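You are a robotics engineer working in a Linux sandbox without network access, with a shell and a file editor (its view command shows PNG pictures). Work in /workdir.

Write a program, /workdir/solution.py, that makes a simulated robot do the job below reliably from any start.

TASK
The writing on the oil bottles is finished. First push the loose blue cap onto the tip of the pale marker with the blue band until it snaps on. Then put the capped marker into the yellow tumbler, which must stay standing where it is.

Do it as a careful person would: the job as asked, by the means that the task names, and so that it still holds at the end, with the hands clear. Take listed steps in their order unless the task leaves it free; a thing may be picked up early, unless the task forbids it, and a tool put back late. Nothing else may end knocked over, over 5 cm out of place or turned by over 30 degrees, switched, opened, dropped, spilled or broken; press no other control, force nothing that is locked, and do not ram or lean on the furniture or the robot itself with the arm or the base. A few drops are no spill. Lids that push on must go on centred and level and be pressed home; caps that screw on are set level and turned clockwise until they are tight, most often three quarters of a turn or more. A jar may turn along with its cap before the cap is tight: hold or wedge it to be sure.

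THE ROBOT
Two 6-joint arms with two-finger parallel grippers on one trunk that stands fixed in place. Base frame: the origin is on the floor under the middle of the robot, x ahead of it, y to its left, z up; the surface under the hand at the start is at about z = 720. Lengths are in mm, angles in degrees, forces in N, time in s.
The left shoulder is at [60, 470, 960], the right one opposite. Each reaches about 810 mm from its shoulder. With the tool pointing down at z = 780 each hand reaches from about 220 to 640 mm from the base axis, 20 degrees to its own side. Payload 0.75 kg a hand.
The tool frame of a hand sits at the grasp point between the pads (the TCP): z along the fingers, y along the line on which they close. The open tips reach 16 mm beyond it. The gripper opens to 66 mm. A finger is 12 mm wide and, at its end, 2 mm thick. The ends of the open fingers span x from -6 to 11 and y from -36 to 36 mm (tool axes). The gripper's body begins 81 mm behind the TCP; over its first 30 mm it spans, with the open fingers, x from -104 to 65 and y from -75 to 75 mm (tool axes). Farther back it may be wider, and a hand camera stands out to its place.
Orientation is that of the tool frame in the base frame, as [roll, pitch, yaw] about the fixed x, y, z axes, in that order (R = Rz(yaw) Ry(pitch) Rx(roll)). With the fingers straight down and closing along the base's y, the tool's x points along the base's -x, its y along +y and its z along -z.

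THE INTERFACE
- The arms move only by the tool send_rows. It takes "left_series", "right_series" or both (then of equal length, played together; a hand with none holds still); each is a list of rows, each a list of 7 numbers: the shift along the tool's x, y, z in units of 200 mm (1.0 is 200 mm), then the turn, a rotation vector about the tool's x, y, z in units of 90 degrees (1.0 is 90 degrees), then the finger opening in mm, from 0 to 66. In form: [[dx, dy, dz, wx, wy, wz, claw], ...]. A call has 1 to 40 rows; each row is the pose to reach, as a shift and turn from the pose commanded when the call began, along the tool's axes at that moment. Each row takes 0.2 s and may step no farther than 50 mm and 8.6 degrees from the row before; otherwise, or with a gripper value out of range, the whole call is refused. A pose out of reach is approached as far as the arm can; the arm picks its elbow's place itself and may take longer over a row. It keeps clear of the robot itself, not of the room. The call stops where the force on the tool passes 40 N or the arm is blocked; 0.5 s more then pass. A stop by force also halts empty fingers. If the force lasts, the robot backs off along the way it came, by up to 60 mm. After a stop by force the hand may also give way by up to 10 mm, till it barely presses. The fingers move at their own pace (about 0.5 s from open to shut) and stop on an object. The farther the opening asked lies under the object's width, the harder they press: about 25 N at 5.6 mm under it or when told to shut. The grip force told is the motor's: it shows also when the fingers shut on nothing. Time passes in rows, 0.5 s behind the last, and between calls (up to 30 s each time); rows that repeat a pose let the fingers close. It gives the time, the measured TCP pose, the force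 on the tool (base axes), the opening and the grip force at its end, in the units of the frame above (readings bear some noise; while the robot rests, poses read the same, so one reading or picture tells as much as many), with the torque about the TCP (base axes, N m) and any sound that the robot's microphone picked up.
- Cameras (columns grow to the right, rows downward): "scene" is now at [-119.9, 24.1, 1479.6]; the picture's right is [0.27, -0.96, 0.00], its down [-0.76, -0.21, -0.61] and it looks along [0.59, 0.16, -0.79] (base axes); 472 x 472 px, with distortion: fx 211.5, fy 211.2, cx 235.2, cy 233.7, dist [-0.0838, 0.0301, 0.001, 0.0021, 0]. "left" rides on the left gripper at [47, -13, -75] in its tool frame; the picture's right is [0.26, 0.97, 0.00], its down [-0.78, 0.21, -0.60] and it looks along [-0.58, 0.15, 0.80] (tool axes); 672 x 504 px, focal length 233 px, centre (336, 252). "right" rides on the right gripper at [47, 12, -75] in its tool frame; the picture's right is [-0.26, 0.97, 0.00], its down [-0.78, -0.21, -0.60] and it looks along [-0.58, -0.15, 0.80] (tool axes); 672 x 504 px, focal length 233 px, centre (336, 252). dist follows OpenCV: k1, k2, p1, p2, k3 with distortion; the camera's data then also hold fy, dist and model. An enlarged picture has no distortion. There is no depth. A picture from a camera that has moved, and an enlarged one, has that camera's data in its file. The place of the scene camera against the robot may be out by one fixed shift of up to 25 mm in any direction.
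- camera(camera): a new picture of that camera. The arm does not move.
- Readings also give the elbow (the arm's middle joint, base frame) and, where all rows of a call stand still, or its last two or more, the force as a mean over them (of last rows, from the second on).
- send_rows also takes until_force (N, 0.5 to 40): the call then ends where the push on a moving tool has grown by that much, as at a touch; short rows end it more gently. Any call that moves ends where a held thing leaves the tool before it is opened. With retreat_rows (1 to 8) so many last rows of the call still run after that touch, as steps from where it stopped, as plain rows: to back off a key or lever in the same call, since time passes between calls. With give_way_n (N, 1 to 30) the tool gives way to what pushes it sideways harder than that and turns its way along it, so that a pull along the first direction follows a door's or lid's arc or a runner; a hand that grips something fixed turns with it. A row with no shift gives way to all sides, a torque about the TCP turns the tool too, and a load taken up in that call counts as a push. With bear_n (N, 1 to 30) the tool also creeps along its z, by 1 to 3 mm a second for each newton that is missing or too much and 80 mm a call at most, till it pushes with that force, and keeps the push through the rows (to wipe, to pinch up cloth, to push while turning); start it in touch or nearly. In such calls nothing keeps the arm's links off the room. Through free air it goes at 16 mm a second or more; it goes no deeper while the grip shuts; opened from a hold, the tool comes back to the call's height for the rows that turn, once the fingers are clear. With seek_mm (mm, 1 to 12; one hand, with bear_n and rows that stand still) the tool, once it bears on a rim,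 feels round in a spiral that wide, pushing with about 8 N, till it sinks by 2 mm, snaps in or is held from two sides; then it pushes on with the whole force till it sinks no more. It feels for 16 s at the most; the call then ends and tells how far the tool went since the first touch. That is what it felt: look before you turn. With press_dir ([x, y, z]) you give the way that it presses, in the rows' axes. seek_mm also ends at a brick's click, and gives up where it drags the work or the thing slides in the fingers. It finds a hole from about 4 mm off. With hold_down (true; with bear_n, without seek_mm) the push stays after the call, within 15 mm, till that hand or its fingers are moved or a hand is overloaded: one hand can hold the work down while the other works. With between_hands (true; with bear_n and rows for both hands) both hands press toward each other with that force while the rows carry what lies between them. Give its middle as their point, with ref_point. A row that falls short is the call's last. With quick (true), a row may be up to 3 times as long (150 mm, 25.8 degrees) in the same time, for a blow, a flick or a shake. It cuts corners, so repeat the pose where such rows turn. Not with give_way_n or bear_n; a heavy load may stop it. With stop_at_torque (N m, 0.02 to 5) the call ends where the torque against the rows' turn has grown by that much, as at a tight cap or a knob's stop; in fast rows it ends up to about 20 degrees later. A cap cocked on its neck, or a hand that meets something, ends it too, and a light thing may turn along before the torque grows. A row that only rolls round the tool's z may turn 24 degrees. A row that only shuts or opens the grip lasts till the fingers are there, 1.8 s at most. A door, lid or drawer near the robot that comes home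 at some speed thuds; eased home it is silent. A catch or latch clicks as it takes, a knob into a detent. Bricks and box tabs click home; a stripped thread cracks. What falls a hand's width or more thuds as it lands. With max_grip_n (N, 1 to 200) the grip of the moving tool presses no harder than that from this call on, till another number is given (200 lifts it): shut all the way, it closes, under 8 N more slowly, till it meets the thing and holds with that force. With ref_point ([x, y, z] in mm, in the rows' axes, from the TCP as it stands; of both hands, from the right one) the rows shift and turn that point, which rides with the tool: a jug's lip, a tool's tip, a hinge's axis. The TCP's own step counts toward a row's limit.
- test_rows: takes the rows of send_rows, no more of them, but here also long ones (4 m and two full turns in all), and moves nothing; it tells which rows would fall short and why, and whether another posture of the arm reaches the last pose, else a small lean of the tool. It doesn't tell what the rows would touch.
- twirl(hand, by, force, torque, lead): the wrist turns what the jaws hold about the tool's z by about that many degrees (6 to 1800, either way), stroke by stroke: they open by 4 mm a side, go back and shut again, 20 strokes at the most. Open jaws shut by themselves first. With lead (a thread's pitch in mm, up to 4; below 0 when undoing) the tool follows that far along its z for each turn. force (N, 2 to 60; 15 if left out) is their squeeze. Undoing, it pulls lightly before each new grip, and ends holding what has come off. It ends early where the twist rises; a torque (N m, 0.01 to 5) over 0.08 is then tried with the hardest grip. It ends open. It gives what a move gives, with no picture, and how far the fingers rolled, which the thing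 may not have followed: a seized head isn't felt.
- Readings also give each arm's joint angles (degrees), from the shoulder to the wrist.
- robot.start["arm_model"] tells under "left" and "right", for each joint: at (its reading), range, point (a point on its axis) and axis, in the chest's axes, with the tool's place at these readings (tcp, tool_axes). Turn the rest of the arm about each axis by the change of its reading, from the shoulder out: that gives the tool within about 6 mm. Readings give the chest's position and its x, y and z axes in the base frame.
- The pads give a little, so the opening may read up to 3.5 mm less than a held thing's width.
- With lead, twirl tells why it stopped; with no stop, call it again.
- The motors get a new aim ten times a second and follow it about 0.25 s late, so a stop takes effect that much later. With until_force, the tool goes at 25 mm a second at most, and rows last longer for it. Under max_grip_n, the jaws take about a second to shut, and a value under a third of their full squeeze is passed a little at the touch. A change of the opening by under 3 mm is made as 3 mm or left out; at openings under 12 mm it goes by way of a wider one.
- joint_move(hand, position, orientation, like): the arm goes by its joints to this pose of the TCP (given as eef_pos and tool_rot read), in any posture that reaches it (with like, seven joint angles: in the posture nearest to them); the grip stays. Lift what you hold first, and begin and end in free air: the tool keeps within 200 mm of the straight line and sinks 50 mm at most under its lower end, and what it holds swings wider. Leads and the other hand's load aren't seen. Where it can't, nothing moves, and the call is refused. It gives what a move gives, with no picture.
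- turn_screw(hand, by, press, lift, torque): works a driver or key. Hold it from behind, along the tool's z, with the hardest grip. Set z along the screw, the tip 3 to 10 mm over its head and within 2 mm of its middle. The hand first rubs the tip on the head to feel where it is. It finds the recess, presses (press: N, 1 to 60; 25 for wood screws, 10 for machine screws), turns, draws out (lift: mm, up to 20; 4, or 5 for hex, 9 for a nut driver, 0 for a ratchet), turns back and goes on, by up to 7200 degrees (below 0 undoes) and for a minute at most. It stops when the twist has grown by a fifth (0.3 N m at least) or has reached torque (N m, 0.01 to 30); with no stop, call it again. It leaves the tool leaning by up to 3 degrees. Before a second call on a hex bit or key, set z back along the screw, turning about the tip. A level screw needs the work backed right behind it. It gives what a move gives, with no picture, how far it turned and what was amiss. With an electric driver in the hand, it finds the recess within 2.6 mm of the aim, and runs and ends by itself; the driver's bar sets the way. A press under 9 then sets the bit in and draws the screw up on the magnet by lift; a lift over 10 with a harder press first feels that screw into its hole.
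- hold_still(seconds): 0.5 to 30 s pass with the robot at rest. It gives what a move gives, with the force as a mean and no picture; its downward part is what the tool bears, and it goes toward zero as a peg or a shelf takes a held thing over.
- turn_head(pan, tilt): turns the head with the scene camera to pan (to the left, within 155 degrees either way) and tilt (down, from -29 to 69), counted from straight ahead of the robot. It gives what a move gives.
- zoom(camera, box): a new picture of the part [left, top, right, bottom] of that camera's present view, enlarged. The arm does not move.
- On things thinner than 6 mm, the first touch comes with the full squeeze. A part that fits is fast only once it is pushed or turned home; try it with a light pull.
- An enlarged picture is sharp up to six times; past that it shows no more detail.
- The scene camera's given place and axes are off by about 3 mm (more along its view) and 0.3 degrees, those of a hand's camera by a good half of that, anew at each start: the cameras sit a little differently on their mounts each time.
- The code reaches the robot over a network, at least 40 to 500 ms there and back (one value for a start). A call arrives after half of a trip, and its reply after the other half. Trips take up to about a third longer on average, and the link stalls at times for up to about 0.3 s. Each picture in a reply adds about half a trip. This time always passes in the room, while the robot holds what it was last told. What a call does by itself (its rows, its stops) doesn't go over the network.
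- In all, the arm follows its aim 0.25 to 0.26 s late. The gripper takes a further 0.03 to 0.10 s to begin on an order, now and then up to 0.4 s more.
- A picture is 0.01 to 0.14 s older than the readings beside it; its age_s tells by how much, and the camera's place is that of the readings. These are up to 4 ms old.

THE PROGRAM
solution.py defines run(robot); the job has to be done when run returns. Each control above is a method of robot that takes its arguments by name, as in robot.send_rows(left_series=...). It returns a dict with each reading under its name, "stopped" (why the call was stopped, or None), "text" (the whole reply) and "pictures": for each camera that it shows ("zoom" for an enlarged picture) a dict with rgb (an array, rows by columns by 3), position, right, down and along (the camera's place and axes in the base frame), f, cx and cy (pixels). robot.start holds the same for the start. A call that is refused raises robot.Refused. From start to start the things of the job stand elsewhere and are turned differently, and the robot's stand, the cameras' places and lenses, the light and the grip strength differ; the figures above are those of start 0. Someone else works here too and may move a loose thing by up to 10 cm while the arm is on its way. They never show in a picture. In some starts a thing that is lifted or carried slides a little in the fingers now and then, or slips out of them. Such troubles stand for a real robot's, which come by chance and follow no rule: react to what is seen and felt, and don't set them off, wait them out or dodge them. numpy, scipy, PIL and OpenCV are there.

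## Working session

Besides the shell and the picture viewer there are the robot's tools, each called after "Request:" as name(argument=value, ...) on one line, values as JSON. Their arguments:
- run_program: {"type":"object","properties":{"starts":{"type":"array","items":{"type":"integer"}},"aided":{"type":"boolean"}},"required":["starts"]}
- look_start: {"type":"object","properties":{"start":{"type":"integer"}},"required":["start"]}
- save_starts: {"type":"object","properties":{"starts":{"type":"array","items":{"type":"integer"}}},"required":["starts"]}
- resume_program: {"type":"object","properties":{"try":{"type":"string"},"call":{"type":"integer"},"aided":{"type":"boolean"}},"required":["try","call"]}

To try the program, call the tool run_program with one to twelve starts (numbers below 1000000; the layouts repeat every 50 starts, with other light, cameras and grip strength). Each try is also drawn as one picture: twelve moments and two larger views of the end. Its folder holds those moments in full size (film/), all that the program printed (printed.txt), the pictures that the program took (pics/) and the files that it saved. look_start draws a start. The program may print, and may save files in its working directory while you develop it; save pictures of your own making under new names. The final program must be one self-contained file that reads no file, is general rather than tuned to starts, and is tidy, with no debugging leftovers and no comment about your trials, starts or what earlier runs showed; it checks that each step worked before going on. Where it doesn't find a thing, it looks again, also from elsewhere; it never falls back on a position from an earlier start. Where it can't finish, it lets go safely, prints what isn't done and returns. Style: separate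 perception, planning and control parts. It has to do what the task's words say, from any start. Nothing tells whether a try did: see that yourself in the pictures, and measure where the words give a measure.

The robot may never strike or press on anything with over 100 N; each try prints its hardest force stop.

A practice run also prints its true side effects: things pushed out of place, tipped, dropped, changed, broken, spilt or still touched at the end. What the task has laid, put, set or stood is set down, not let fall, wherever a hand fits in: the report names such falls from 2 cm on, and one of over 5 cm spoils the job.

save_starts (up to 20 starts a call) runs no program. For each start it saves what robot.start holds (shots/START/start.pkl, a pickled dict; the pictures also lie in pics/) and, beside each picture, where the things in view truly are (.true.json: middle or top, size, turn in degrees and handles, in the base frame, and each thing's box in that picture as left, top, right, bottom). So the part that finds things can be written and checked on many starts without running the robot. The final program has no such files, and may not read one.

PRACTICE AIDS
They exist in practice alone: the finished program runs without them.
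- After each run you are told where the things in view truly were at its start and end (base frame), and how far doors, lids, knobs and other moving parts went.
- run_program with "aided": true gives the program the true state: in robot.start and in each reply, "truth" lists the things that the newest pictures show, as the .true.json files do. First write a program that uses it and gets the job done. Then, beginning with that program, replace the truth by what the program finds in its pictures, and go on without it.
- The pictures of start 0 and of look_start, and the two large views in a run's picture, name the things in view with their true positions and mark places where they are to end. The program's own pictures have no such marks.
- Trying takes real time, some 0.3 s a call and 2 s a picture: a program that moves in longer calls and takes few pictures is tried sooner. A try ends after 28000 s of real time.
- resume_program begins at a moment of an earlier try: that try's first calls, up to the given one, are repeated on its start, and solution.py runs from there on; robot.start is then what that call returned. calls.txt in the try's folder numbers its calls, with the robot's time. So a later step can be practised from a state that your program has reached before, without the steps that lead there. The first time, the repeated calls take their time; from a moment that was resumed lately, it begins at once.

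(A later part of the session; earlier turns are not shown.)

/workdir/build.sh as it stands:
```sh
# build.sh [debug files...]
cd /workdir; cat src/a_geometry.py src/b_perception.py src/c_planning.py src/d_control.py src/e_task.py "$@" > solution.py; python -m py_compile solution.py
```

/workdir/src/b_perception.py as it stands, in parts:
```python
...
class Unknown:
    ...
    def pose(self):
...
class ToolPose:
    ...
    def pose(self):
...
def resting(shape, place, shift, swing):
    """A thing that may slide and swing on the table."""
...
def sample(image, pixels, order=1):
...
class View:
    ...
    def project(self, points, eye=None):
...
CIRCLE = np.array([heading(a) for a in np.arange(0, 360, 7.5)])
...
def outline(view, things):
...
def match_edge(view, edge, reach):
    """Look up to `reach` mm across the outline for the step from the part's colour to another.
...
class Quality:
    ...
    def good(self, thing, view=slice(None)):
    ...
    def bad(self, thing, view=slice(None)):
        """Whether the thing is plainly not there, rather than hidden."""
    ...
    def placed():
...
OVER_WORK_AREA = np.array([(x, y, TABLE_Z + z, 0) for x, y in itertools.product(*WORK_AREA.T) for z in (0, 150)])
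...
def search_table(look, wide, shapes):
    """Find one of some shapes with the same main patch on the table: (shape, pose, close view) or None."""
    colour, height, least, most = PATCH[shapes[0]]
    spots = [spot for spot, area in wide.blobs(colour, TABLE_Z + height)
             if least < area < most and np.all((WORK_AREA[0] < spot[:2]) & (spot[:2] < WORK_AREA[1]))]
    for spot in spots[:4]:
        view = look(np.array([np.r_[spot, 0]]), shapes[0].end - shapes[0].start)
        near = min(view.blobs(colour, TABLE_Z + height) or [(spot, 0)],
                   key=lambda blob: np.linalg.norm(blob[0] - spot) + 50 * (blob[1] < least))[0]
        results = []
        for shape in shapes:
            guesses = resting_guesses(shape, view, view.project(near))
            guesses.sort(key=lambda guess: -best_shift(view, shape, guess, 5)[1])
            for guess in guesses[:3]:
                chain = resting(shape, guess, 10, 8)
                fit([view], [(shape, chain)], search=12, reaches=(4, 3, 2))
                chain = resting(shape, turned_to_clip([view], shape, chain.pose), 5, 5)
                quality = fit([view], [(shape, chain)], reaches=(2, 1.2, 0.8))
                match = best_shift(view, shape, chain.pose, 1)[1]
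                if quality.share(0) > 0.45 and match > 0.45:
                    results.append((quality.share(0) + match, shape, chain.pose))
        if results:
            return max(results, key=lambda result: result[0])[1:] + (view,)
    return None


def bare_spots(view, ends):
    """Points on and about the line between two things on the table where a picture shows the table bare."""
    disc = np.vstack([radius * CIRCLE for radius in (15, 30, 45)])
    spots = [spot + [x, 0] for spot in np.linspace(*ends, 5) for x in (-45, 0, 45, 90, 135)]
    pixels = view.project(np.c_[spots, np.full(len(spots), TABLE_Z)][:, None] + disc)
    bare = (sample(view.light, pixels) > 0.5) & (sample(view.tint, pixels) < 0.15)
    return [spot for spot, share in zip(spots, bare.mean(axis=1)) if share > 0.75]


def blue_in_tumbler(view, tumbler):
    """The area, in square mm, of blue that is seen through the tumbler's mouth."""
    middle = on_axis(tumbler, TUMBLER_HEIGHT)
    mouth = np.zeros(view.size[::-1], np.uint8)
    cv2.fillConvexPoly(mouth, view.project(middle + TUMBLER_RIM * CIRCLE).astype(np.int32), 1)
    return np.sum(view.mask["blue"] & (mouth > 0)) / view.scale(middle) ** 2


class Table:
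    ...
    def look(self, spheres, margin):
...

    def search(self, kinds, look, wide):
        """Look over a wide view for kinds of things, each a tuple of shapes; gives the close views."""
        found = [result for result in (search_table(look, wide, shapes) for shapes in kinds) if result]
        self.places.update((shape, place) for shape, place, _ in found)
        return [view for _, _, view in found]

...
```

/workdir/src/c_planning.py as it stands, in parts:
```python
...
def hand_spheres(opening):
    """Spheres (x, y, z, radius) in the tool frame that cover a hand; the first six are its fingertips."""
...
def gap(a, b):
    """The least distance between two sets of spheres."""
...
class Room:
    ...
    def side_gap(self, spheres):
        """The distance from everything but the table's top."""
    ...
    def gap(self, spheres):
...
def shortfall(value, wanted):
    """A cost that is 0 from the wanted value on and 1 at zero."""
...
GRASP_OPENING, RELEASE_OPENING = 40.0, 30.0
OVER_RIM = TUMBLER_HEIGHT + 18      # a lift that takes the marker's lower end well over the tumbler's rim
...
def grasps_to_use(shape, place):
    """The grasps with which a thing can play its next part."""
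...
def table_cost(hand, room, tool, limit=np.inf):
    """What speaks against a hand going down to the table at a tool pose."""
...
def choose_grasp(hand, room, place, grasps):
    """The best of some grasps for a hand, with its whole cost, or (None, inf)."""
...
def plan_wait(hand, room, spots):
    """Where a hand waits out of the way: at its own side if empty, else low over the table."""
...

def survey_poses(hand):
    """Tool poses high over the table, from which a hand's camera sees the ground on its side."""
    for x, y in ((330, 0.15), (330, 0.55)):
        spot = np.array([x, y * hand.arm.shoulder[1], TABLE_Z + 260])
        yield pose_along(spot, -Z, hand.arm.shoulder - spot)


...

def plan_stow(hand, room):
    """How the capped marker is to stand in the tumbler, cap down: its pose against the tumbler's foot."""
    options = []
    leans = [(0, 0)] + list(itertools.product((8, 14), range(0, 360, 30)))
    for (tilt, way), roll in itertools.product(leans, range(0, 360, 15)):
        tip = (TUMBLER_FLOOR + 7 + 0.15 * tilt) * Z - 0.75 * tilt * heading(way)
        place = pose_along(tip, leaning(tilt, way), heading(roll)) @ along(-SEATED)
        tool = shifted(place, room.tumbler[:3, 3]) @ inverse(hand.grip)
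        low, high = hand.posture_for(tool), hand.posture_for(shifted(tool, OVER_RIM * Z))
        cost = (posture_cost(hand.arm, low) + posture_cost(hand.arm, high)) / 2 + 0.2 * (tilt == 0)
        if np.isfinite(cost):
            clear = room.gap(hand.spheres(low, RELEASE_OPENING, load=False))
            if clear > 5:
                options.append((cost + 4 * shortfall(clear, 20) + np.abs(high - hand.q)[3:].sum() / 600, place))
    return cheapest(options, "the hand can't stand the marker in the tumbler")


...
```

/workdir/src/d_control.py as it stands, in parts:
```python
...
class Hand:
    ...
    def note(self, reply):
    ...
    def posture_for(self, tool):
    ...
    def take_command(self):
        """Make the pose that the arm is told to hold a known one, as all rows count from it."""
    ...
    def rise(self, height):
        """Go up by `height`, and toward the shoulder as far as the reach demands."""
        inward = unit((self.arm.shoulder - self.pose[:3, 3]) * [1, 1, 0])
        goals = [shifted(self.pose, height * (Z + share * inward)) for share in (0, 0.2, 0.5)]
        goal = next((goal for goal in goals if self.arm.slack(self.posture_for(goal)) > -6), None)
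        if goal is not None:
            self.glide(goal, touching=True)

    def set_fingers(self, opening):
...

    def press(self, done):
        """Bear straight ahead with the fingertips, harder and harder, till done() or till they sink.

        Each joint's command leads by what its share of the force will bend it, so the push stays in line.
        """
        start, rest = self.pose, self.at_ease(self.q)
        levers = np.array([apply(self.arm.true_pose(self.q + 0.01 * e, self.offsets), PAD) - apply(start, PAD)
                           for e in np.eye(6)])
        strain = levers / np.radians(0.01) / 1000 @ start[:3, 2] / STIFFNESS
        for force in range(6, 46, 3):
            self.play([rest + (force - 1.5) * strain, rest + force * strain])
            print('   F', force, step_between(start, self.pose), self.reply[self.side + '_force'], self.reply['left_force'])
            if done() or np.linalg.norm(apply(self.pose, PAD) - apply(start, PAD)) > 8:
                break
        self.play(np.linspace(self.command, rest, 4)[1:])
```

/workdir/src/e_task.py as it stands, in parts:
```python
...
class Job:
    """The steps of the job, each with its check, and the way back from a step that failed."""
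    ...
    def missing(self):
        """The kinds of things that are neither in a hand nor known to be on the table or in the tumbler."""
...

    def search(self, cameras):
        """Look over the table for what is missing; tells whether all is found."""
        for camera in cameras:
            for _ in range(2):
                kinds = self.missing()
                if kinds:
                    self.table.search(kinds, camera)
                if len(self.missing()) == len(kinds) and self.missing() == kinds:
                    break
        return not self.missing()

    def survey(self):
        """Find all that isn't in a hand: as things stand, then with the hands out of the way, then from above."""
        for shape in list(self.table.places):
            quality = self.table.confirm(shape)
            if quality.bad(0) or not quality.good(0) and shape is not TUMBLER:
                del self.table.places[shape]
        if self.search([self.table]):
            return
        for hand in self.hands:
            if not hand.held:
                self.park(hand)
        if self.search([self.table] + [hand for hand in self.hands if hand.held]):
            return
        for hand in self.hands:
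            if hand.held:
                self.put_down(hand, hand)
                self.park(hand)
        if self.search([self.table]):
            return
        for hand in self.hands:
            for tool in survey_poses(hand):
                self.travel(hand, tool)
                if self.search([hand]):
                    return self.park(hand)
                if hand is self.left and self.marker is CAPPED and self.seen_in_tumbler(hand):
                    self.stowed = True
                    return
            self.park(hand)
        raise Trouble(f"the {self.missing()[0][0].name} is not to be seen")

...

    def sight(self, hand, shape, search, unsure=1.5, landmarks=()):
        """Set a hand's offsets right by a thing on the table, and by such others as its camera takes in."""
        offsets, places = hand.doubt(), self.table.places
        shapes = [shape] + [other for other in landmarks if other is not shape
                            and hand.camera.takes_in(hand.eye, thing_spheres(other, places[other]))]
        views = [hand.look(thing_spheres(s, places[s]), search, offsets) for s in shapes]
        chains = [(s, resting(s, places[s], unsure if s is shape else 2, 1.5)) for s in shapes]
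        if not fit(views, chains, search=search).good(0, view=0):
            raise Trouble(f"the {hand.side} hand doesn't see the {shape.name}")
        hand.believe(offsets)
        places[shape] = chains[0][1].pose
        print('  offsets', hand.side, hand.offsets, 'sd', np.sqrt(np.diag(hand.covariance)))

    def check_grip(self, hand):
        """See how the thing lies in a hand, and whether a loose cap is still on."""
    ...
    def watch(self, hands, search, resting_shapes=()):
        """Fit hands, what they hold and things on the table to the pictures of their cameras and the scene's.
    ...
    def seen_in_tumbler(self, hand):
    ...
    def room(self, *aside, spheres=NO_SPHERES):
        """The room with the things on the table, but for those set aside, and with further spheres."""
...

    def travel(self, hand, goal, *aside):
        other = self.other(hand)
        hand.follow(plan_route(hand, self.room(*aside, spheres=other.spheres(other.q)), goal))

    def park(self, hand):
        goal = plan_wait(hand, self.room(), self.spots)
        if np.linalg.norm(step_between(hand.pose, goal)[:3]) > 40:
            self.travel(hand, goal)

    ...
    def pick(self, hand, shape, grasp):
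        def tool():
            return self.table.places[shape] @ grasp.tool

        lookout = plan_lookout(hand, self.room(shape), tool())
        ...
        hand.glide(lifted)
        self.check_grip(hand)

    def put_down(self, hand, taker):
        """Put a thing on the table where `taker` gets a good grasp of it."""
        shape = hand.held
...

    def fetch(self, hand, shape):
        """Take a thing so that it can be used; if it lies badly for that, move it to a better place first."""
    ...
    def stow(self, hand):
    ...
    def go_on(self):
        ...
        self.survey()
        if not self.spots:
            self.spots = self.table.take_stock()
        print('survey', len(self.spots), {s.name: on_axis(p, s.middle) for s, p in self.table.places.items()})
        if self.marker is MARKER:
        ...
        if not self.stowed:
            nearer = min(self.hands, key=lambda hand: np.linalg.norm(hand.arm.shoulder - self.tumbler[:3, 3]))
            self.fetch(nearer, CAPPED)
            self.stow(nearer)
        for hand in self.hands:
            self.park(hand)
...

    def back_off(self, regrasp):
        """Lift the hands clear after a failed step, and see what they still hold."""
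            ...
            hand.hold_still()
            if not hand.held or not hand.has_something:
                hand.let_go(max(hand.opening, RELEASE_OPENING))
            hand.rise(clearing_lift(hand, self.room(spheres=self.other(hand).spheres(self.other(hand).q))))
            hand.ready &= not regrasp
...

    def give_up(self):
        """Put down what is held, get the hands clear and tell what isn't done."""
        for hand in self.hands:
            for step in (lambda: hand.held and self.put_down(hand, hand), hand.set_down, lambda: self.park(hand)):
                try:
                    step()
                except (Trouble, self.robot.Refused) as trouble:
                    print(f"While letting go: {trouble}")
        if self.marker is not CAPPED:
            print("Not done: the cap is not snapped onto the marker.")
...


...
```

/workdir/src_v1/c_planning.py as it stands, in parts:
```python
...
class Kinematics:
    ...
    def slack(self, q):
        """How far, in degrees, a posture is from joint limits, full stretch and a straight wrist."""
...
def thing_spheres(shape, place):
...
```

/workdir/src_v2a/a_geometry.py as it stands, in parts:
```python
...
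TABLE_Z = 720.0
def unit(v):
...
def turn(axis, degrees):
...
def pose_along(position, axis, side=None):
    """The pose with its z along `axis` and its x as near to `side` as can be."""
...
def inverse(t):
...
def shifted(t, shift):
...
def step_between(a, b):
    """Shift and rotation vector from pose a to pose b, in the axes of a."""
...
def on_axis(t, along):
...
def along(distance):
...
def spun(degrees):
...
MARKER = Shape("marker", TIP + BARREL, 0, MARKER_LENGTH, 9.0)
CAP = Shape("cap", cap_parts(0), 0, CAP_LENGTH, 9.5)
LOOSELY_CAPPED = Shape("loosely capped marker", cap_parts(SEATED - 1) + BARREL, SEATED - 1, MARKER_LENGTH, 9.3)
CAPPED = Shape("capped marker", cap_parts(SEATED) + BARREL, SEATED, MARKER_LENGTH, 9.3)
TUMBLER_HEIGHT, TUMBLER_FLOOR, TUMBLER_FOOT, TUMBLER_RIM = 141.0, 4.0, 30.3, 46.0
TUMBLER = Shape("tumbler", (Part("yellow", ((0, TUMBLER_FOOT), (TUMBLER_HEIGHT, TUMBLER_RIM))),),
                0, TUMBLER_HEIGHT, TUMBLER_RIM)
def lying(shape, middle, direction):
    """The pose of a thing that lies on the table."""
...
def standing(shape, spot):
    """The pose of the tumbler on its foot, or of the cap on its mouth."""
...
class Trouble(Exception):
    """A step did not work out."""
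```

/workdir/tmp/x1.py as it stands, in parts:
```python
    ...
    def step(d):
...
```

```bash
cd /workdir && python - <<'EOF'
p='src/b_perception.py';s=open(p).read()
old=s[s.index('    def search(self, kinds, look, wide):'):]
new='''    def search(self, kinds, looker):
        """Look over the table for kinds of things, each a tuple of shapes, with the scene's or a hand's camera."""
        wide = kinds and looker.look(OVER_WORK_AREA, 10)
        found = [search_table(looker.look, wide, shapes) for shapes in kinds]
        self.places.update(filter(None, found))
        return all(found)

    def confirm(self, shape):
        """Look at a thing again, where it was and else all over; tells whether it is seen.

        It is struck off if it is plainly gone rather than hidden.
        """
        place = self.places[shape]
        chain = resting(shape, place, 10, 5)
        quality = fit([self.look(thing_spheres(shape, place), 20)], [(shape, chain)], search=10)
        if quality.good(0):
            self.places[shape] = chain.pose
            return True
        if quality.bad(0):
            del self.places[shape]
        return self.search([(shape,)], self)

    def gauge(self):
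        """Find the camera's height from the things' sizes."""
        views = [self.look(thing_spheres(shape, place), 25) for shape, place in self.places.items()]
        things = [(shape, resting(shape, place, 20, 3)) for shape, place in self.places.items()]
        self.height.spread[2] = 15
        quality = fit(views, things, reaches=(3, 3, 2, 2, 1.2, 1.2, 0.8))
        self.height.spread[2] = 0
        if all(quality.good(n) for n in range(len(things))):
            self.places = {shape: chain.pose for shape, chain in things}
        else:
            self.height.step[2] = 0

    def bare_spots(self):
        """Points on and about the line from the marker to the cap where the table is seen to be bare."""
        view = self.look(OVER_WORK_AREA, 10)
        line = np.linspace(*(on_axis(self.places[shape], shape.middle)[:2] for shape in (MARKER, CAP)), 5)
        spots = [spot + [x, 0] for spot in line for x in (-45, 45, 90, 135)]
        disc = np.vstack([radius * CIRCLE for radius in (15, 30, 45)])
        pixels = view.project(np.c_[spots, np.full(len(spots), TABLE_Z)][:, None] + disc)
        bare = (sample(view.light, pixels) > 0.5) & (sample(view.tint, pixels) < 0.15)
        return list(line) + [spot for spot, share in zip(spots, bare.mean(axis=1)) if share > 0.75]
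'''
s=s.replace(old,new)
old=s[s.index('def bare_spots(view, ends):'):s.index('def blue_in_tumbler')]
s=s.replace(old,'')
s=s.replace("on the table: (shape, pose, close view) or None.","on the table: (shape, pose) or None.")
s=s.replace("[1:] + (view,)","[1:]")
open(p,'w').write(s)

p='src/c_planning.py';s=open(p).read()
old=s[s.index('def survey_poses(hand):'):s.index('def plan_stow(')]
new='''def plan_overlook(hand, spot):
    """A tool pose high over the table, from which a hand's camera looks down on a spot."""
    outward = np.r_[spot[:2] - hand.arm.shoulder[:2], 0]
    reach = np.clip(np.linalg.norm(outward) - 20, 250, 500)
    return pose_along(np.r_[hand.arm.shoulder[:2], TABLE_Z + 250] + reach * unit(outward), -Z, -outward)


def clearing_lift(hand, room):
    """How far a hand has to go straight up to be out of the tumbler and clear of everything."""
    def clearance(lift):
        spheres = hand.spheres(hand.q) + [0, 0, lift, 0]
        local = spheres[:, :3] - room.tumbler[:3, 3]
        inside = (np.hypot(local[:, 0], local[:, 1]) < TUMBLER_RIM) & (local[:, 2] < OVER_RIM)
        return -np.inf if inside.any() else min(room.gap(spheres), 35)

    return max(range(0, 181, 20), key=clearance)


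def rest_options(hand, room, spots, pitch):
    """Ways for a hand to put down what it holds, with one end of it raised by `pitch`: (cost, the thing's pose)."""
    shape, approach = hand.held, hand.grip[2, :3]       # the tool's z in the thing's frame
    upward = spun(180 - np.degrees(np.arctan2(approach[1], approach[0])))
    low_end = along(shape.start if pitch > 0 else shape.end)
    raised = low_end @ pose(turn(Y, pitch)) @ inverse(low_end)
    places = [lying(shape, spot, a) @ raised @ upward for spot in spots for a in range(0, 360, 30)]
    if shape is CAP:
        places += [standing(shape, spot) @ spun(a) for spot in spots for a in range(0, 360, 45)]
    for place in places:
        tool = place @ inverse(hand.grip)
        clear = room.side_gap(thing_spheres(shape, place))
        cost = table_cost(hand, room, tool) + 3 * shortfall(clear, 60) if clear > 20 else np.inf
        if np.isfinite(cost):
            way = step_between(hand.pose, tool)
            yield cost + np.linalg.norm(way[:3]) / 400 + np.linalg.norm(way[3:]) / 200, place


def plan_rest(hand, taker, room, spots):
    """Where a hand puts down what it holds, so that `taker` gets a good grasp of it: the thing's pose."""
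    best, least = None, np.inf
    for pitch in (0, 20, -20, 40, -40):
        for cost, place in sorted(rest_options(hand, room, spots, pitch), key=lambda option: option[0]):
            if cost < least:
                cost += min(choose_grasp(taker, room, place, grasps_to_use(hand.held, place))[1], 30)
                if cost < least:
                    best, least = place, cost
        if best is not None:
            return best
    raise Trouble(f"there is no place to put the {hand.held.name} down")


def just_over_table(tool):
    """A tool pose for letting go, raised so that neither the thing nor the fingertips are pressed on the table."""
    tips = placed(tool, hand_spheres(GRASP_OPENING)[:2])
    return shifted(tool, max(1.5, TABLE_Z + 1 - np.min(tips[:, 2] - tips[:, 3])) * Z)


'''
s=s.replace(old,new)
open(p,'w').write(s)

p='src/d_control.py';s=open(p).read()
s=s.replace('''    def press(self, done):''','''    def let_go(self, opening):
        self.held, self.ready = None, False
        self.set_fingers(opening)

    def hold_still(self):
        self.note(self.robot.hold_still(seconds=0.5))

    def press(self, done):''')
s=s.replace('''        goal = next((goal for goal in goals if self.arm.slack(self.posture_for(goal)) > -6), None)
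        if goal is not None:
''','''        goal = next((goal for goal in goals if self.arm.slack(self.posture_for(goal)) > -6), None)
        if height > 0 and goal is not None:
''')
open(p,'w').write(s)

p='src/e_task.py';s=open(p).read()
old=s[s.index('    def search(self, cameras):'):s.index('    def sight(')]
new='''    def found_by(self, *lookers):
        """Look over the table for what is missing; tells whether all is found."""
        for looker in lookers:
            self.table.search(self.missing(), looker)
        return not self.missing()

    def survey(self):
        """Find all that isn't in a hand: as things stand, then with the hands out of the way, then from above."""
        for shape in list(self.table.places):
            if not self.table.confirm(shape) and shape is not TUMBLER:
                self.table.places.pop(shape, None)
        if self.found_by(self.table):
            return
        holders = [hand for hand in self.hands if hand.held]
        for hand in self.hands:
            if not hand.held:
                self.park(hand)
        if self.found_by(self.table, *holders):
            return
        for hand in holders:
            self.put_down(hand, hand)
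            self.park(hand)
        if self.found_by(self.table):
            return
        if self.marker is CAPPED and TUMBLER in self.table.places:
            hand = self.nearer_to_tumbler()
            self.travel(hand, plan_overlook(hand, self.room().tumbler[:3, 3]))
            self.stowed = self.seen_in_tumbler(hand)
            self.park(hand)
        for hand, (x, share) in itertools.product(self.hands, ((260, 0.1), (400, 0.45))):
            if self.missing():
                self.travel(hand, plan_overlook(hand, np.array([x, share * hand.arm.shoulder[1]])))
                self.found_by(hand)
                self.park(hand)
        if self.missing():
            raise Trouble(f"the {self.missing()[0][0].name} is not to be seen")

    def confirm(self, shape):
        """Make sure that a thing has not been moved; tells whether the scene camera could see it."""
        before = self.table.places[shape]
        seen = self.table.confirm(shape)
        if shape not in self.table.places or np.linalg.norm(step_between(before, self.table.places[shape])[:3]) > 8:
            raise Trouble(f"the {shape.name} is not where it was")
        return seen

'''
s=s.replace(old,new)
s=s.replace('''    def travel(self, hand, goal, *aside):''','''    def nearer_to_tumbler(self):
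        return min(self.hands, key=lambda hand: np.linalg.norm(hand.arm.shoulder - self.room().tumbler[:3, 3]))

    def travel(self, hand, goal, *aside):''')
s=s.replace('''        goal = plan_wait(hand, self.room(), self.spots)
        if np.linalg''','''        if TUMBLER not in self.table.places:
            hand.rise(TABLE_Z + OVER_RIM + 30 - hand.pose[2, 3])
        goal = plan_wait(hand, self.room(), self.spots)
        if np.linalg''')
s=s.replace('''    def put_down(self, hand, taker):
        """Put a thing on the table where `taker` gets a good grasp of it."""''','''    def put_down(self, hand, taker, looking=True):
        """Put a thing on the table where `taker` gets a good grasp of it."""''')
s=s.replace('''        self.check_grip(hand)
        self.watch([hand], 15)
        tool = lowered(hand, place @ inverse(hand.grip))
''','''        if looking:
            self.check_grip(hand)
            self.watch([hand], 15)
        tool = just_over_table(place @ inverse(hand.grip))
''')
s=s.replace('''            self.spots = self.table.take_stock()
''','''            self.table.gauge()
            self.spots = self.table.bare_spots()
''')
s=s.replace('''            nearer = min(self.hands, key=lambda hand: np.linalg.norm(hand.arm.shoulder - self.tumbler[:3, 3]))
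            self.fetch(nearer, CAPPED)
            self.stow(nearer)
''','''            hand = self.nearer_to_tumbler()
            self.fetch(hand, CAPPED)
            self.stow(hand)
''')
s=s.replace('''            if not hand.held or not hand.has_something:
                hand.let_go(max(hand.opening, RELEASE_OPENING))
''','''            if hand.opening == 0 and not (hand.held and hand.has_something):
                hand.let_go(float(np.clip(hand.width + 12, RELEASE_OPENING, 66)))
''')
s=s.replace('''            for step in (lambda: hand.held and self.put_down(hand, hand), hand.set_down, lambda: self.park(hand)):
                try:
                    step()
                except (Trouble, self.robot.Refused) as trouble:
                    print(f"While letting go: {trouble}")
''','''            try:
                self.lift_clear(hand)
                if hand.held:
                    self.put_down(hand, hand, looking=False)
                self.park(hand)
            except (Trouble, self.robot.Refused) as trouble:
                print(f"Not done: the {hand.side} hand is not free and clear, as {trouble}.")
''')
old=s[s.index('    def back_off(self, regrasp):'):s.index('    def give_up(self):')]
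new='''    def lift_clear(self, hand):
        """Open a hand that has nothing to hold, and lift it clear."""
        other = self.other(hand)
        hand.hold_still()
        if hand.opening == 0 and not (hand.held and hand.has_something):
            hand.let_go(float(np.clip(hand.width + 12, RELEASE_OPENING, 66)))
        hand.rise(clearing_lift(hand, self.room(spheres=other.spheres(other.q))))
        hand.take_command()

    def back_off(self, regrasp):
        """Get the hands clear after a failed step, and see what they still hold."""
        left, right = self.hands
        if left.held is LOOSELY_CAPPED and self.presses and "snap" in right.heard:
            self.marker, left.held, left.ready = CAPPED, CAPPED, False
        for hand in (right, left):
            self.lift_clear(hand)
            hand.ready &= not regrasp
        for hand in self.hands:
            if hand.held and hand.ready:
                self.check_grip(hand)

'''
s=s.replace(old,new)
s=s.replace('''        for hand in self.hands:
            try:
                self.lift_clear''','''        for hand in (self.right, self.left):
            try:
                self.lift_clear''')
open(p,'w').write(s)
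EOF
cat > src/debug.py <<'EOF'


# ---- development only
import pickle, time, builtins, traceback, inspect
from PIL import Image
np.set_printoptions(precision=1, suppress=True, linewidth=200)
_out = []
def print(*a):
    line = ' '.join(str(x) for x in a)
    _out.append(line)
    open('debug.txt', 'w').write('\n'.join(_out) + '\n')
    if line.startswith(('Trouble', 'Not', 'Done', 'SUM', 'INJ', 'Traceback')): builtins.print(line[:1500], f'(fit {_n[0]})')
_fit = fit
_n = [0]
def draw(view, things, reach=1.5):
    im = view.rgb.copy()
    for e in outline(view, things):
        match_edge(view, e, reach)
        for p, o, f, h in zip(e.pixels, e.offsets, e.found, e.hidden):
            c = (0,255,0) if f and abs(o) < 0.8+0.3*e.scale else (255,160,0) if f else (255,0,255) if h else (255,0,0)
            cv2.circle(im, tuple(int(v) for v in np.floor(p)), 1, c, -1)
    return im
_worst = {}
def fit(views, things, *a, **k):
    q = _fit(views, things, *a, **k)
    who = inspect.stack()[1].function
    if who != 'search_table':
        _n[0] += 1
        now = [(s, c.pose) for s, c in things]
        ims = [draw(v, now) for v in views]
        ims = [np.pad(i, ((0, 504-len(i)), (0, 0), (0, 0))) for i in ims]
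        Image.fromarray(np.hstack(ims)).save(f'fit_{_n[0]:03d}_{who}.jpg', quality=88)
        print(f'  fit {_n[0]} {who}', [s.name for s, _ in things], 'agree', q.agree.astype(int).tolist(), 'differ', q.differ.astype(int).tolist())
        _worst[_n[0], who] = round(q.share(0), 2)
    return q

class Recorder:
    def __init__(self, robot):
        self._r, self.start, self.Refused, self.log, self.n = robot, robot.start, robot.Refused, [], 0
    def __getattr__(self, name):
        if name.startswith('_'): raise AttributeError(name)
        f = getattr(self._r, name)
        def call(**k):
            r = f(**k)
            self.n += 1
            job = _job[0]
            self.log.append(dict(n=self.n, name=name, args=k, reply={a: b for a, b in r.items() if a != 'pictures'},
                                 cmd=job and hasattr(job, 'right') and [h.command.copy() for h in job.hands]))
            extra = [l for l in r.get('text', '').split('\n') if name != 'zoom' and not l.startswith(('clock', 'left', 'right', 'chest', 'head', 'truth'))]
            if extra or r.get('stopped'): print('   >>', self.n, name, r.get('stopped'), extra)
            return r
        return call
_job = [None]
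_init = Job.__init__
def _job_init(self, robot):
    _job[0] = self
    _init(self, robot)
Job.__init__ = _job_init
_run = run
def run(robot):
    pickle.dump(dict(robot.start), open('start.pkl', 'wb'))
    rec = Recorder(robot)
    try:
        _run(rec)
    except Exception:
        print(traceback.format_exc()[-1400:].join(['Traceback ', '']))
    pickle.dump(rec.log, open('log.pkl', 'wb'))
    forces = [l.split()[1] for l in _out if l.startswith('   F')]
    heard = [l.split('heard:')[1][:-2] for l in _out if 'heard:' in l]
    print('SUM force', forces[-1:], heard, 'worst', sorted((float(v), k) for k, v in _worst.items())[:2], [l[:9] for l in _out if l.startswith('blue')])
EOF
bash build.sh src/debug.py
```

```text
(no output)
```

Request:
run_program(starts=[3,5,6,8,11,13,14,15,16,17,18,19])

```text
start 3: the program ran to its end; ended at 366 s after 274 calls; force stops 0; side effects: none; picture: runs/014_start3/film.png
truly, at the start (base frame, mm): blue marker middle [352.0, 109.0, 729.0], turned -2.0 degrees; yellow tumbler middle [362.0, 287.0, 791.0], turned 1.0 degrees; blue marker cap middle [340.0, -71.0, 738.0], turned -90.0 degrees
truly, at the end (base frame, mm): blue marker middle [374.0, 286.0, 798.0], turned 106.0 degrees; yellow tumbler middle [362.0, 287.0, 791.0], turned 1.0 degrees; maroon rag middle [617.0, -321.0, 731.0], its own corners [[577.0, -182.0, 721.0], [501.0, -407.0, 727.0], [676.0, -418.0, 724.0], [711.0, -270.0, 725.0]], 63% lying open
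truly, parts that move: near sanitiser bottle press disc turns from 0 (shut) to 22 (open) degrees: 14 at the start, 14 to 14 on the way, 14 at the end
Trouble: the right hand can't get over the marker (fit 13)
Trouble: there is no place to stand the marker (fit 16)
Trouble: there is no place to stand the marker (fit 19)
Trouble: the right hand can't get over the marker (fit 36)
Trouble: the left hand was stopped: stopped in row 7 (left hand): the held thing left the tool; the commanded pose is now the measured one (fit 63)
Trouble: the left hand was stopped: stopped in row 7 (left hand): the held thing left the tool; the commanded pose is now the measured one (fit 68)
Done: the capped marker stands in the tumbler. (fit 79)
SUM force ['21'] [' snap'] worst [(0.57, (78, 'watch')), (0.68, (56, 'watch'))] ['blue 78.1'] (fit 79)

start 5: the program ran to its end; ended at 203 s after 121 calls; force stops 0; side effects: none; picture: runs/014_start5/film.png
truly, at the start (base frame, mm): blue marker middle [352.0, 59.0, 729.0], turned -2.0 degrees; yellow tumbler middle [389.0, 240.0, 791.0], turned 121.0 degrees; blue marker cap middle [340.0, -121.0, 738.0], turned -90.0 degrees
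truly, at the end (base frame, mm): blue marker middle [402.0, 242.0, 798.0], turned -157.0 degrees; yellow tumbler middle [389.0, 240.0, 791.0], turned 121.0 degrees; blue marker cap middle [384.0, 238.0, 744.0], turned -41.0 degrees; maroon rag middle [617.0, -370.0, 731.0], its own corners [[577.0, -232.0, 721.0], [501.0, -457.0, 727.0], [676.0, -468.0, 724.0], [711.0, -320.0, 725.0]], 63% lying open
truly, parts that move: near sanitiser bottle press disc turns from 0 (shut) to 22 (open) degrees: 14 at the start, 14 to 14 on the way, 14 at the end; first oil bottle press disc turns from 0 (shut) to 22 (open) degrees: 0 at the start, 0 to 0 on the way, 0 at the end
Done: the capped marker stands in the tumbler. (fit 29)
SUM force ['18'] [' snap'] worst [(0.42, (28, 'watch')), (0.7, (4, 'sight'))] ['blue 53.0'] (fit 29)

start 6: the program ran to its end; ended at 221 s after 135 calls; force stops 0; side effects: none; picture: runs/014_start6/film.png
truly, at the start (base frame, mm): blue marker middle [402.0, 59.0, 729.0], turned -2.0 degrees; yellow tumbler middle [499.0, 30.0, 791.0], turned -19.0 degrees; blue marker cap middle [390.0, -121.0, 738.0], turned -90.0 degrees
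truly, at the end (base frame, mm): blue marker middle [509.0, 23.0, 798.0], turned -161.0 degrees; yellow tumbler middle [499.0, 30.0, 791.0], turned -19.0 degrees
truly, parts that move: near sanitiser bottle press disc turns from 0 (shut) to 22 (open) degrees: 14 at the start, 14 to 14 on the way, 14 at the end
Done: the capped marker stands in the tumbler. (fit 36)
SUM force ['18'] [' snap'] worst [(0.51, (35, 'watch')), (0.61, (23, 'watch'))] ['blue 73.3'] (fit 36)

start 8: the program ran to its end; ended at 451 s after 285 calls; force stops 1, the hardest at 40 N; side effects: none; picture: runs/014_start8/film.png
truly, at the start (base frame, mm): blue marker middle [302.0, 109.0, 729.0], turned -2.0 degrees; yellow tumbler middle [389.0, 177.0, 791.0], turned 28.0 degrees; blue marker cap middle [290.0, -71.0, 738.0], turned -90.0 degrees
truly, at the end (base frame, mm): blue marker middle [387.0, 163.0, 798.0], turned 58.0 degrees; yellow tumbler middle [389.0, 177.0, 791.0], turned 28.0 degrees; blue marker cap middle [394.0, 180.0, 744.0], turned 95.0 degrees; maroon rag middle [567.0, -320.0, 731.0], its own corners [[527.0, -182.0, 721.0], [451.0, -407.0, 727.0], [626.0, -418.0, 724.0], [661.0, -270.0, 725.0]], 63% lying open; white cap middle [709.0, -440.0, 868.0], turned -107.0 degrees; first oil bottle press disc middle [728.0, -369.0, 882.0], turned to 0.0 degrees (shut 0.0, open 22.0); white cap middle [728.0, -369.0, 868.0], turned -94.0 degrees; near sanitiser bottle press disc middle [711.0, -228.0, 882.0], turned to 14.0 degrees (shut 0.0, open 22.0); white cap middle [712.0, -228.0, 868.0], turned -52.0 degrees
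truly, parts that move: near sanitiser bottle press disc turns from 0 (shut) to 22 (open) degrees: 14 at the start, 14 to 14 on the way, 14 at the end; first oil bottle press disc turns from 0 (shut) to 22 (open) degrees: 0 at the start, 0 to 0 on the way, 0 at the end
Trouble: the left hand was stopped: stopped in row 7 (left hand): the held thing left the tool; the commanded pose is now the measured one (fit 10)
Trouble: there is no place to stand the marker (fit 17)
Trouble: there is no place to stand the marker (fit 20)
Trouble: the right hand can't get over the marker (fit 37)
Trouble: there is no place to stand the marker (fit 40)
Trouble: there is no place to stand the marker (fit 43)
Trouble: the capped marker is not where it was (fit 68)
Trouble: the left hand was stopped: stopped in row 6 (left hand): the force on the tool passed its limit at 40 N (the readings are from after the stop); the commanded pose is now the measured one (fit 74)
Done: the capped marker stands in the tumbler. (fit 86)
SUM force ['21'] [' snap'] worst [(0.65, (85, 'watch')), (0.7, (84, 'watch'))] ['blue 68.1'] (fit 86)

start 11: the program ran to its end; ended at 222 s after 139 calls; force stops 0; side effects: none; picture: runs/014_start11/film.png
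truly, at the start (base frame, mm): blue marker middle [402.0, 59.0, 729.0], turned -2.0 degrees; yellow tumbler middle [487.0, 42.0, 791.0], turned 69.0 degrees; blue marker cap middle [390.0, -121.0, 738.0], turned -90.0 degrees
truly, at the end (base frame, mm): blue marker middle [486.0, 27.0, 799.0], turned 145.0 degrees; yellow tumbler middle [487.0, 42.0, 791.0], turned 69.0 degrees; maroon rag middle [667.0, -370.0, 731.0], its own corners [[627.0, -232.0, 721.0], [551.0, -457.0, 727.0], [726.0, -468.0, 724.0], [761.0, -320.0, 725.0]], 63% lying open; blue marker cap middle [483.0, 44.0, 744.0], turned -126.0 degrees
truly, parts that move: near sanitiser bottle press disc turns from 0 (shut) to 22 (open) degrees: 14 at the start, 14 to 14 on the way, 14 at the end
Done: the capped marker stands in the tumbler. (fit 36)
SUM force ['21'] [' snap'] worst [(0.61, (35, 'watch')), (0.67, (23, 'watch'))] ['blue 73.5'] (fit 36)

start 13: the program ran to its end; ended at 211 s after 115 calls; force stops 0; side effects: none; picture: runs/014_start13/film.png
truly, at the start (base frame, mm): blue marker middle [352.0, 59.0, 729.0], turned -2.0 degrees; yellow tumbler middle [457.0, 116.0, 791.0], turned 80.0 degrees; blue marker cap middle [340.0, -121.0, 738.0], turned -90.0 degrees
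truly, at the end (base frame, mm): blue marker middle [470.0, 113.0, 798.0], turned -144.0 degrees; yellow tumbler middle [457.0, 116.0, 791.0], turned 80.0 degrees; blue marker cap middle [451.0, 113.0, 744.0], turned 124.0 degrees; maroon rag middle [617.0, -370.0, 731.0], its own corners [[577.0, -232.0, 721.0], [501.0, -457.0, 727.0], [676.0, -468.0, 724.0], [711.0, -320.0, 725.0]], 63% lying open
truly, parts that move: near sanitiser bottle press disc turns from 0 (shut) to 22 (open) degrees: 14 at the start, 14 to 14 on the way, 14 at the end; first oil bottle press disc turns from 0 (shut) to 22 (open) degrees: 0 at the start, 0 to 0 on the way, 0 at the end
Done: the capped marker stands in the tumbler. (fit 29)
SUM force ['15'] [' snap'] worst [(0.65, (15, 'watch')), (0.67, (16, 'watch'))] ['blue 73.9'] (fit 29)

start 14: the program ran to its end; ended at 267 s after 176 calls; force stops 0; side effects: none; picture: runs/014_start14/film.png
truly, at the start (base frame, mm): blue marker middle [352.0, 59.0, 729.0], turned -2.0 degrees; yellow tumbler middle [473.0, 236.0, 791.0], turned 69.0 degrees; blue marker cap middle [340.0, -121.0, 738.0], turned -90.0 degrees
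truly, at the end (base frame, mm): blue marker middle [488.0, 241.0, 799.0], turned 125.0 degrees; yellow tumbler middle [473.0, 236.0, 791.0], turned 69.0 degrees; blue marker cap middle [472.0, 232.0, 744.0], turned -105.0 degrees; maroon rag middle [617.0, -370.0, 731.0], its own corners [[577.0, -232.0, 721.0], [501.0, -457.0, 727.0], [676.0, -468.0, 724.0], [711.0, -320.0, 725.0]], 63% lying open
truly, parts that move: near sanitiser bottle press disc turns from 0 (shut) to 22 (open) degrees: 14 at the start, 14 to 14 on the way, 14 at the end
Trouble: there is no place to stand the marker (fit 11)
Trouble: there is no place to stand the marker (fit 14)
Trouble: the capped marker is not where it was (fit 39)
Done: the capped marker stands in the tumbler. (fit 51)
SUM force ['24'] [' snap'] worst [(0.7, (50, 'watch')), (0.77, (18, 'confirm'))] ['blue 65.1'] (fit 51)

start 15: the program ran to its end; ended at 318 s after 253 calls; force stops 0; side effects: none; picture: runs/014_start15/film.png
truly, at the start (base frame, mm): blue marker middle [352.0, 59.0, 729.0], turned -2.0 degrees; yellow tumbler middle [365.0, 243.0, 791.0], turned -152.0 degrees; blue marker cap middle [340.0, -121.0, 738.0], turned -90.0 degrees
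truly, at the end (base frame, mm): blue marker middle [352.0, 59.0, 729.0], turned -2.0 degrees; yellow tumbler middle [365.0, 243.0, 791.0], turned -152.0 degrees; blue marker cap middle [339.0, -121.0, 738.0], turned -89.0 degrees; maroon rag middle [617.0, -370.0, 731.0], its own corners [[577.0, -232.0, 721.0], [501.0, -457.0, 727.0], [676.0, -468.0, 724.0], [711.0, -320.0, 725.0]], 63% lying open
truly, parts that move: near sanitiser bottle press disc turns from 0 (shut) to 22 (open) degrees: 14 at the start, 14 to 14 on the way, 14 at the end
Trouble: the left hand doesn't see the marker (fit 9)
Trouble: the left hand doesn't see the marker (fit 15)
Trouble: the left hand doesn't see the marker (fit 27)
Trouble: the left hand doesn't see the marker (fit 33)
Trouble: the left hand doesn't see the marker (fit 45)
Trouble: the left hand doesn't see the marker (fit 51)
Trouble: the left hand doesn't see the marker (fit 63)
Trouble: the left hand doesn't see the marker (fit 69)
Trouble: the left hand doesn't see the marker (fit 81)
Trouble: the left hand doesn't see the marker (fit 87)
Trouble: the left hand doesn't see the marker (fit 99)
Trouble: the left hand doesn't see the marker (fit 105)
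Not done: the cap is not snapped onto the marker. (fit 105)
Not done: the marker is not in the tumbler. (fit 105)
SUM force [] [] worst [(0.0, (9, 'sight')), (0.0, (15, 'sight'))] [] (fit 105)

start 16: the program ran to its end; ended at 229 s after 162 calls; force stops 0; side effects: none; picture: runs/014_start16/film.png
truly, at the start (base frame, mm): blue marker middle [402.0, 59.0, 729.0], turned -2.0 degrees; yellow tumbler middle [489.0, 99.0, 791.0], turned 23.0 degrees; blue marker cap middle [390.0, -121.0, 738.0], turned -90.0 degrees
truly, at the end (base frame, mm): blue marker middle [490.0, 85.0, 799.0], turned 148.0 degrees; yellow tumbler middle [489.0, 99.0, 791.0], turned 23.0 degrees; blue marker cap middle [488.0, 101.0, 744.0], turned -129.0 degrees
truly, parts that move: near sanitiser bottle press disc turns from 0 (shut) to 22 (open) degrees: 14 at the start, 14 to 14 on the way, 14 at the end
Trouble: there is no place to stand the marker (fit 11)
Trouble: there is no place to stand the marker (fit 14)
Done: the capped marker stands in the tumbler. (fit 47)
SUM force ['24'] [' snap'] worst [(0.5, (46, 'watch')), (0.66, (25, 'confirm'))] ['blue 68.7'] (fit 47)

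start 17: the program ran to its end; ended at 193 s after 120 calls; force stops 0; side effects: none; picture: runs/014_start17/film.png
truly, at the start (base frame, mm): blue marker middle [302.0, 109.0, 729.0], turned -2.0 degrees; yellow tumbler middle [306.0, 307.0, 791.0], turned -72.0 degrees; blue marker cap middle [290.0, -71.0, 738.0], turned -90.0 degrees
truly, at the end (base frame, mm): blue marker middle [318.0, 311.0, 798.0], turned -140.0 degrees; yellow tumbler middle [306.0, 307.0, 791.0], turned -72.0 degrees; maroon rag middle [567.0, -321.0, 731.0], its own corners [[527.0, -182.0, 721.0], [451.0, -407.0, 727.0], [626.0, -418.0, 724.0], [661.0, -270.0, 725.0]], 63% lying open; second oil bottle press disc middle [709.0, -441.0, 882.0], turned to 0.0 degrees (shut 0.0, open 22.0); white cap middle [709.0, -441.0, 868.0], turned -107.0 degrees; first oil bottle press disc middle [728.0, -369.0, 882.0], turned to 0.0 degrees (shut 0.0, open 22.0); white cap middle [728.0, -369.0, 868.0], turned -94.0 degrees
truly, parts that move: near sanitiser bottle press disc turns from 0 (shut) to 22 (open) degrees: 14 at the start, 14 to 14 on the way, 14 at the end; first oil bottle press disc turns from 0 (shut) to 22 (open) degrees: 0 at the start, 0 to 0 on the way, 0 at the end; second oil bottle press disc turns from 0 (shut) to 22 (open) degrees: 0 at the start, 0 to 0 on the way, 0 at the end
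Done: the capped marker stands in the tumbler. (fit 29)
SUM force ['15'] [' snap'] worst [(0.6, (4, 'sight')), (0.69, (28, 'watch'))] ['blue 60.3'] (fit 29)

start 18: the program ran to its end; ended at 292 s after 164 calls; force stops 0; side effects: none; picture: runs/014_start18/film.png
truly, at the start (base frame, mm): blue marker middle [402.0, 109.0, 729.0], turned -2.0 degrees; yellow tumbler middle [502.0, 200.0, 791.0], turned -41.0 degrees; blue marker cap middle [390.0, -71.0, 738.0], turned -90.0 degrees
truly, at the end (base frame, mm): blue marker middle [508.0, 187.0, 799.0], turned 144.0 degrees; yellow tumbler middle [502.0, 200.0, 791.0], turned -41.0 degrees; blue marker cap middle [500.0, 203.0, 744.0], turned 41.0 degrees
truly, parts that move: near sanitiser bottle press disc turns from 0 (shut) to 22 (open) degrees: 14 at the start, 14 to 14 on the way, 14 at the end; first oil bottle press disc turns from 0 (shut) to 22 (open) degrees: 0 at the start, 0 to 0 on the way, 0 at the end
Trouble: the left hand was stopped: stopped in row 5 (left hand): the held thing left the tool; the commanded pose is now the measured one (fit 10)
Trouble: the marker is not seen where it should be (fit 22)
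Done: the capped marker stands in the tumbler. (fit 43)
SUM force ['18'] [' snap'] worst [(0.63, (40, 'find_grip')), (0.64, (42, 'watch'))] ['blue 65.5'] (fit 43)

start 19: the program ran to its end; ended at 192 s after 122 calls; force stops 0; side effects: none; picture: runs/014_start19/film.png
truly, at the start (base frame, mm): blue marker middle [402.0, 9.0, 729.0], turned -2.0 degrees; yellow tumbler middle [451.0, 202.0, 791.0], turned 149.0 degrees; blue marker cap middle [390.0, -171.0, 738.0], turned -90.0 degrees
truly, at the end (base frame, mm): blue marker middle [448.0, 188.0, 798.0], turned 124.0 degrees; yellow tumbler middle [451.0, 202.0, 791.0], turned 149.0 degrees; blue marker cap middle [446.0, 206.0, 744.0], turned -164.0 degrees
truly, parts that move: near sanitiser bottle press disc turns from 0 (shut) to 22 (open) degrees: 14 at the start, 14 to 14 on the way, 14 at the end
Done: the capped marker stands in the tumbler. (fit 29)
SUM force ['24'] [' snap'] worst [(0.68, (28, 'watch')), (0.72, (4, 'sight'))] ['blue 86.7'] (fit 29)
```

```bash
cd /workdir && cp solution.py tmp/solution_014.py && sed -n 1,24p runs/014_start15/debug.txt | cut -c1-200; python show.py 2 420 014_15:8,9 014_15:film/0*4*; ls runs/014_start15/film
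```

```text
  fit 1 gauge ['tumbler', 'marker', 'cap'] agree [[177, 0, 0], [0, 98, 0], [0, 36, 79]] differ [[23, 0, 0], [0, 12, 0], [0, 0, 0]]
survey 25 {'tumbler': array([377. , 235.3, 790.6]), 'marker': array([364.5,  50.6, 729. ]), 'cap': array([ 353. , -128.8,  738. ])}
fetch cap cost 0.0
  fit 2 confirm ['tumbler'] agree [[179]] differ [[21]]
  fit 3 confirm ['cap'] agree [[78]] differ [[0]]
  fit 4 sight ['cap'] agree [[82]] differ [[28]]
  offsets right [-1.   0.1  0.   2.4  0.3  0.4 10.6 -6.3 -0. ] sd [0.8 0.6 0.8 0.6 1.3 3.6 6.6 6.7 3.8]
  fit 5 sight ['cap'] agree [[113]] differ [[9]]
  offsets right [-1.1 -0.2  0.   2.8  0.6  0.8 12.9 -5.5  1.2] sd [0.8 0.5 0.8 0.5 1.  3.4 5.7 5.5 3.5]
  at [-0.8 -0.5 -0.6  0.2 -0.1  0.1] 40.0
  fit 6 find_grip ['cap'] agree [[92]] differ [[8]]
  grip right [-1.1  0.4 -1.3 -0.1  1.9 -1.2] [ 3.  -0.3 -2.3] [-2.  -0.1 57.3] 18.6
fetch marker cost 0.4
  fit 7 confirm ['tumbler'] agree [[178]] differ [[22]]
  fit 8 confirm ['marker'] agree [[106]] differ [[3]]
  fit 9 sight ['marker'] agree [[0]] differ [[153]]
Trouble: the left hand doesn't see the marker
  fit 10 find_grip ['cap'] agree [[89]] differ [[8]]
  grip right [-0.6 -0.1 -0.8 -0.1  0.7 -1. ] [ 3.6 -0.2 -3.1] [-2.6 -0.3 57.2] 18.6
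  fit 11 confirm ['tumbler'] agree [[181]] differ [[19]]
  fit 12 confirm ['marker'] agree [[105]] differ [[5]]
survey 25 {'tumbler': array([377. , 235.2, 790.6]), 'marker': array([364.6,  50.5, 729. ])}
fetch marker cost 0.4
  fit 13 confirm ['tumbler'] agree [[181]] differ [[19]]
00_0s.png
01_19s.png
02_47s.png
03_65s.png
04_82s.png
05_103s.png
06_131s.png
07_159s.png
08_187s.png
09_221s.png
10_276s.png
11_318s.png
```

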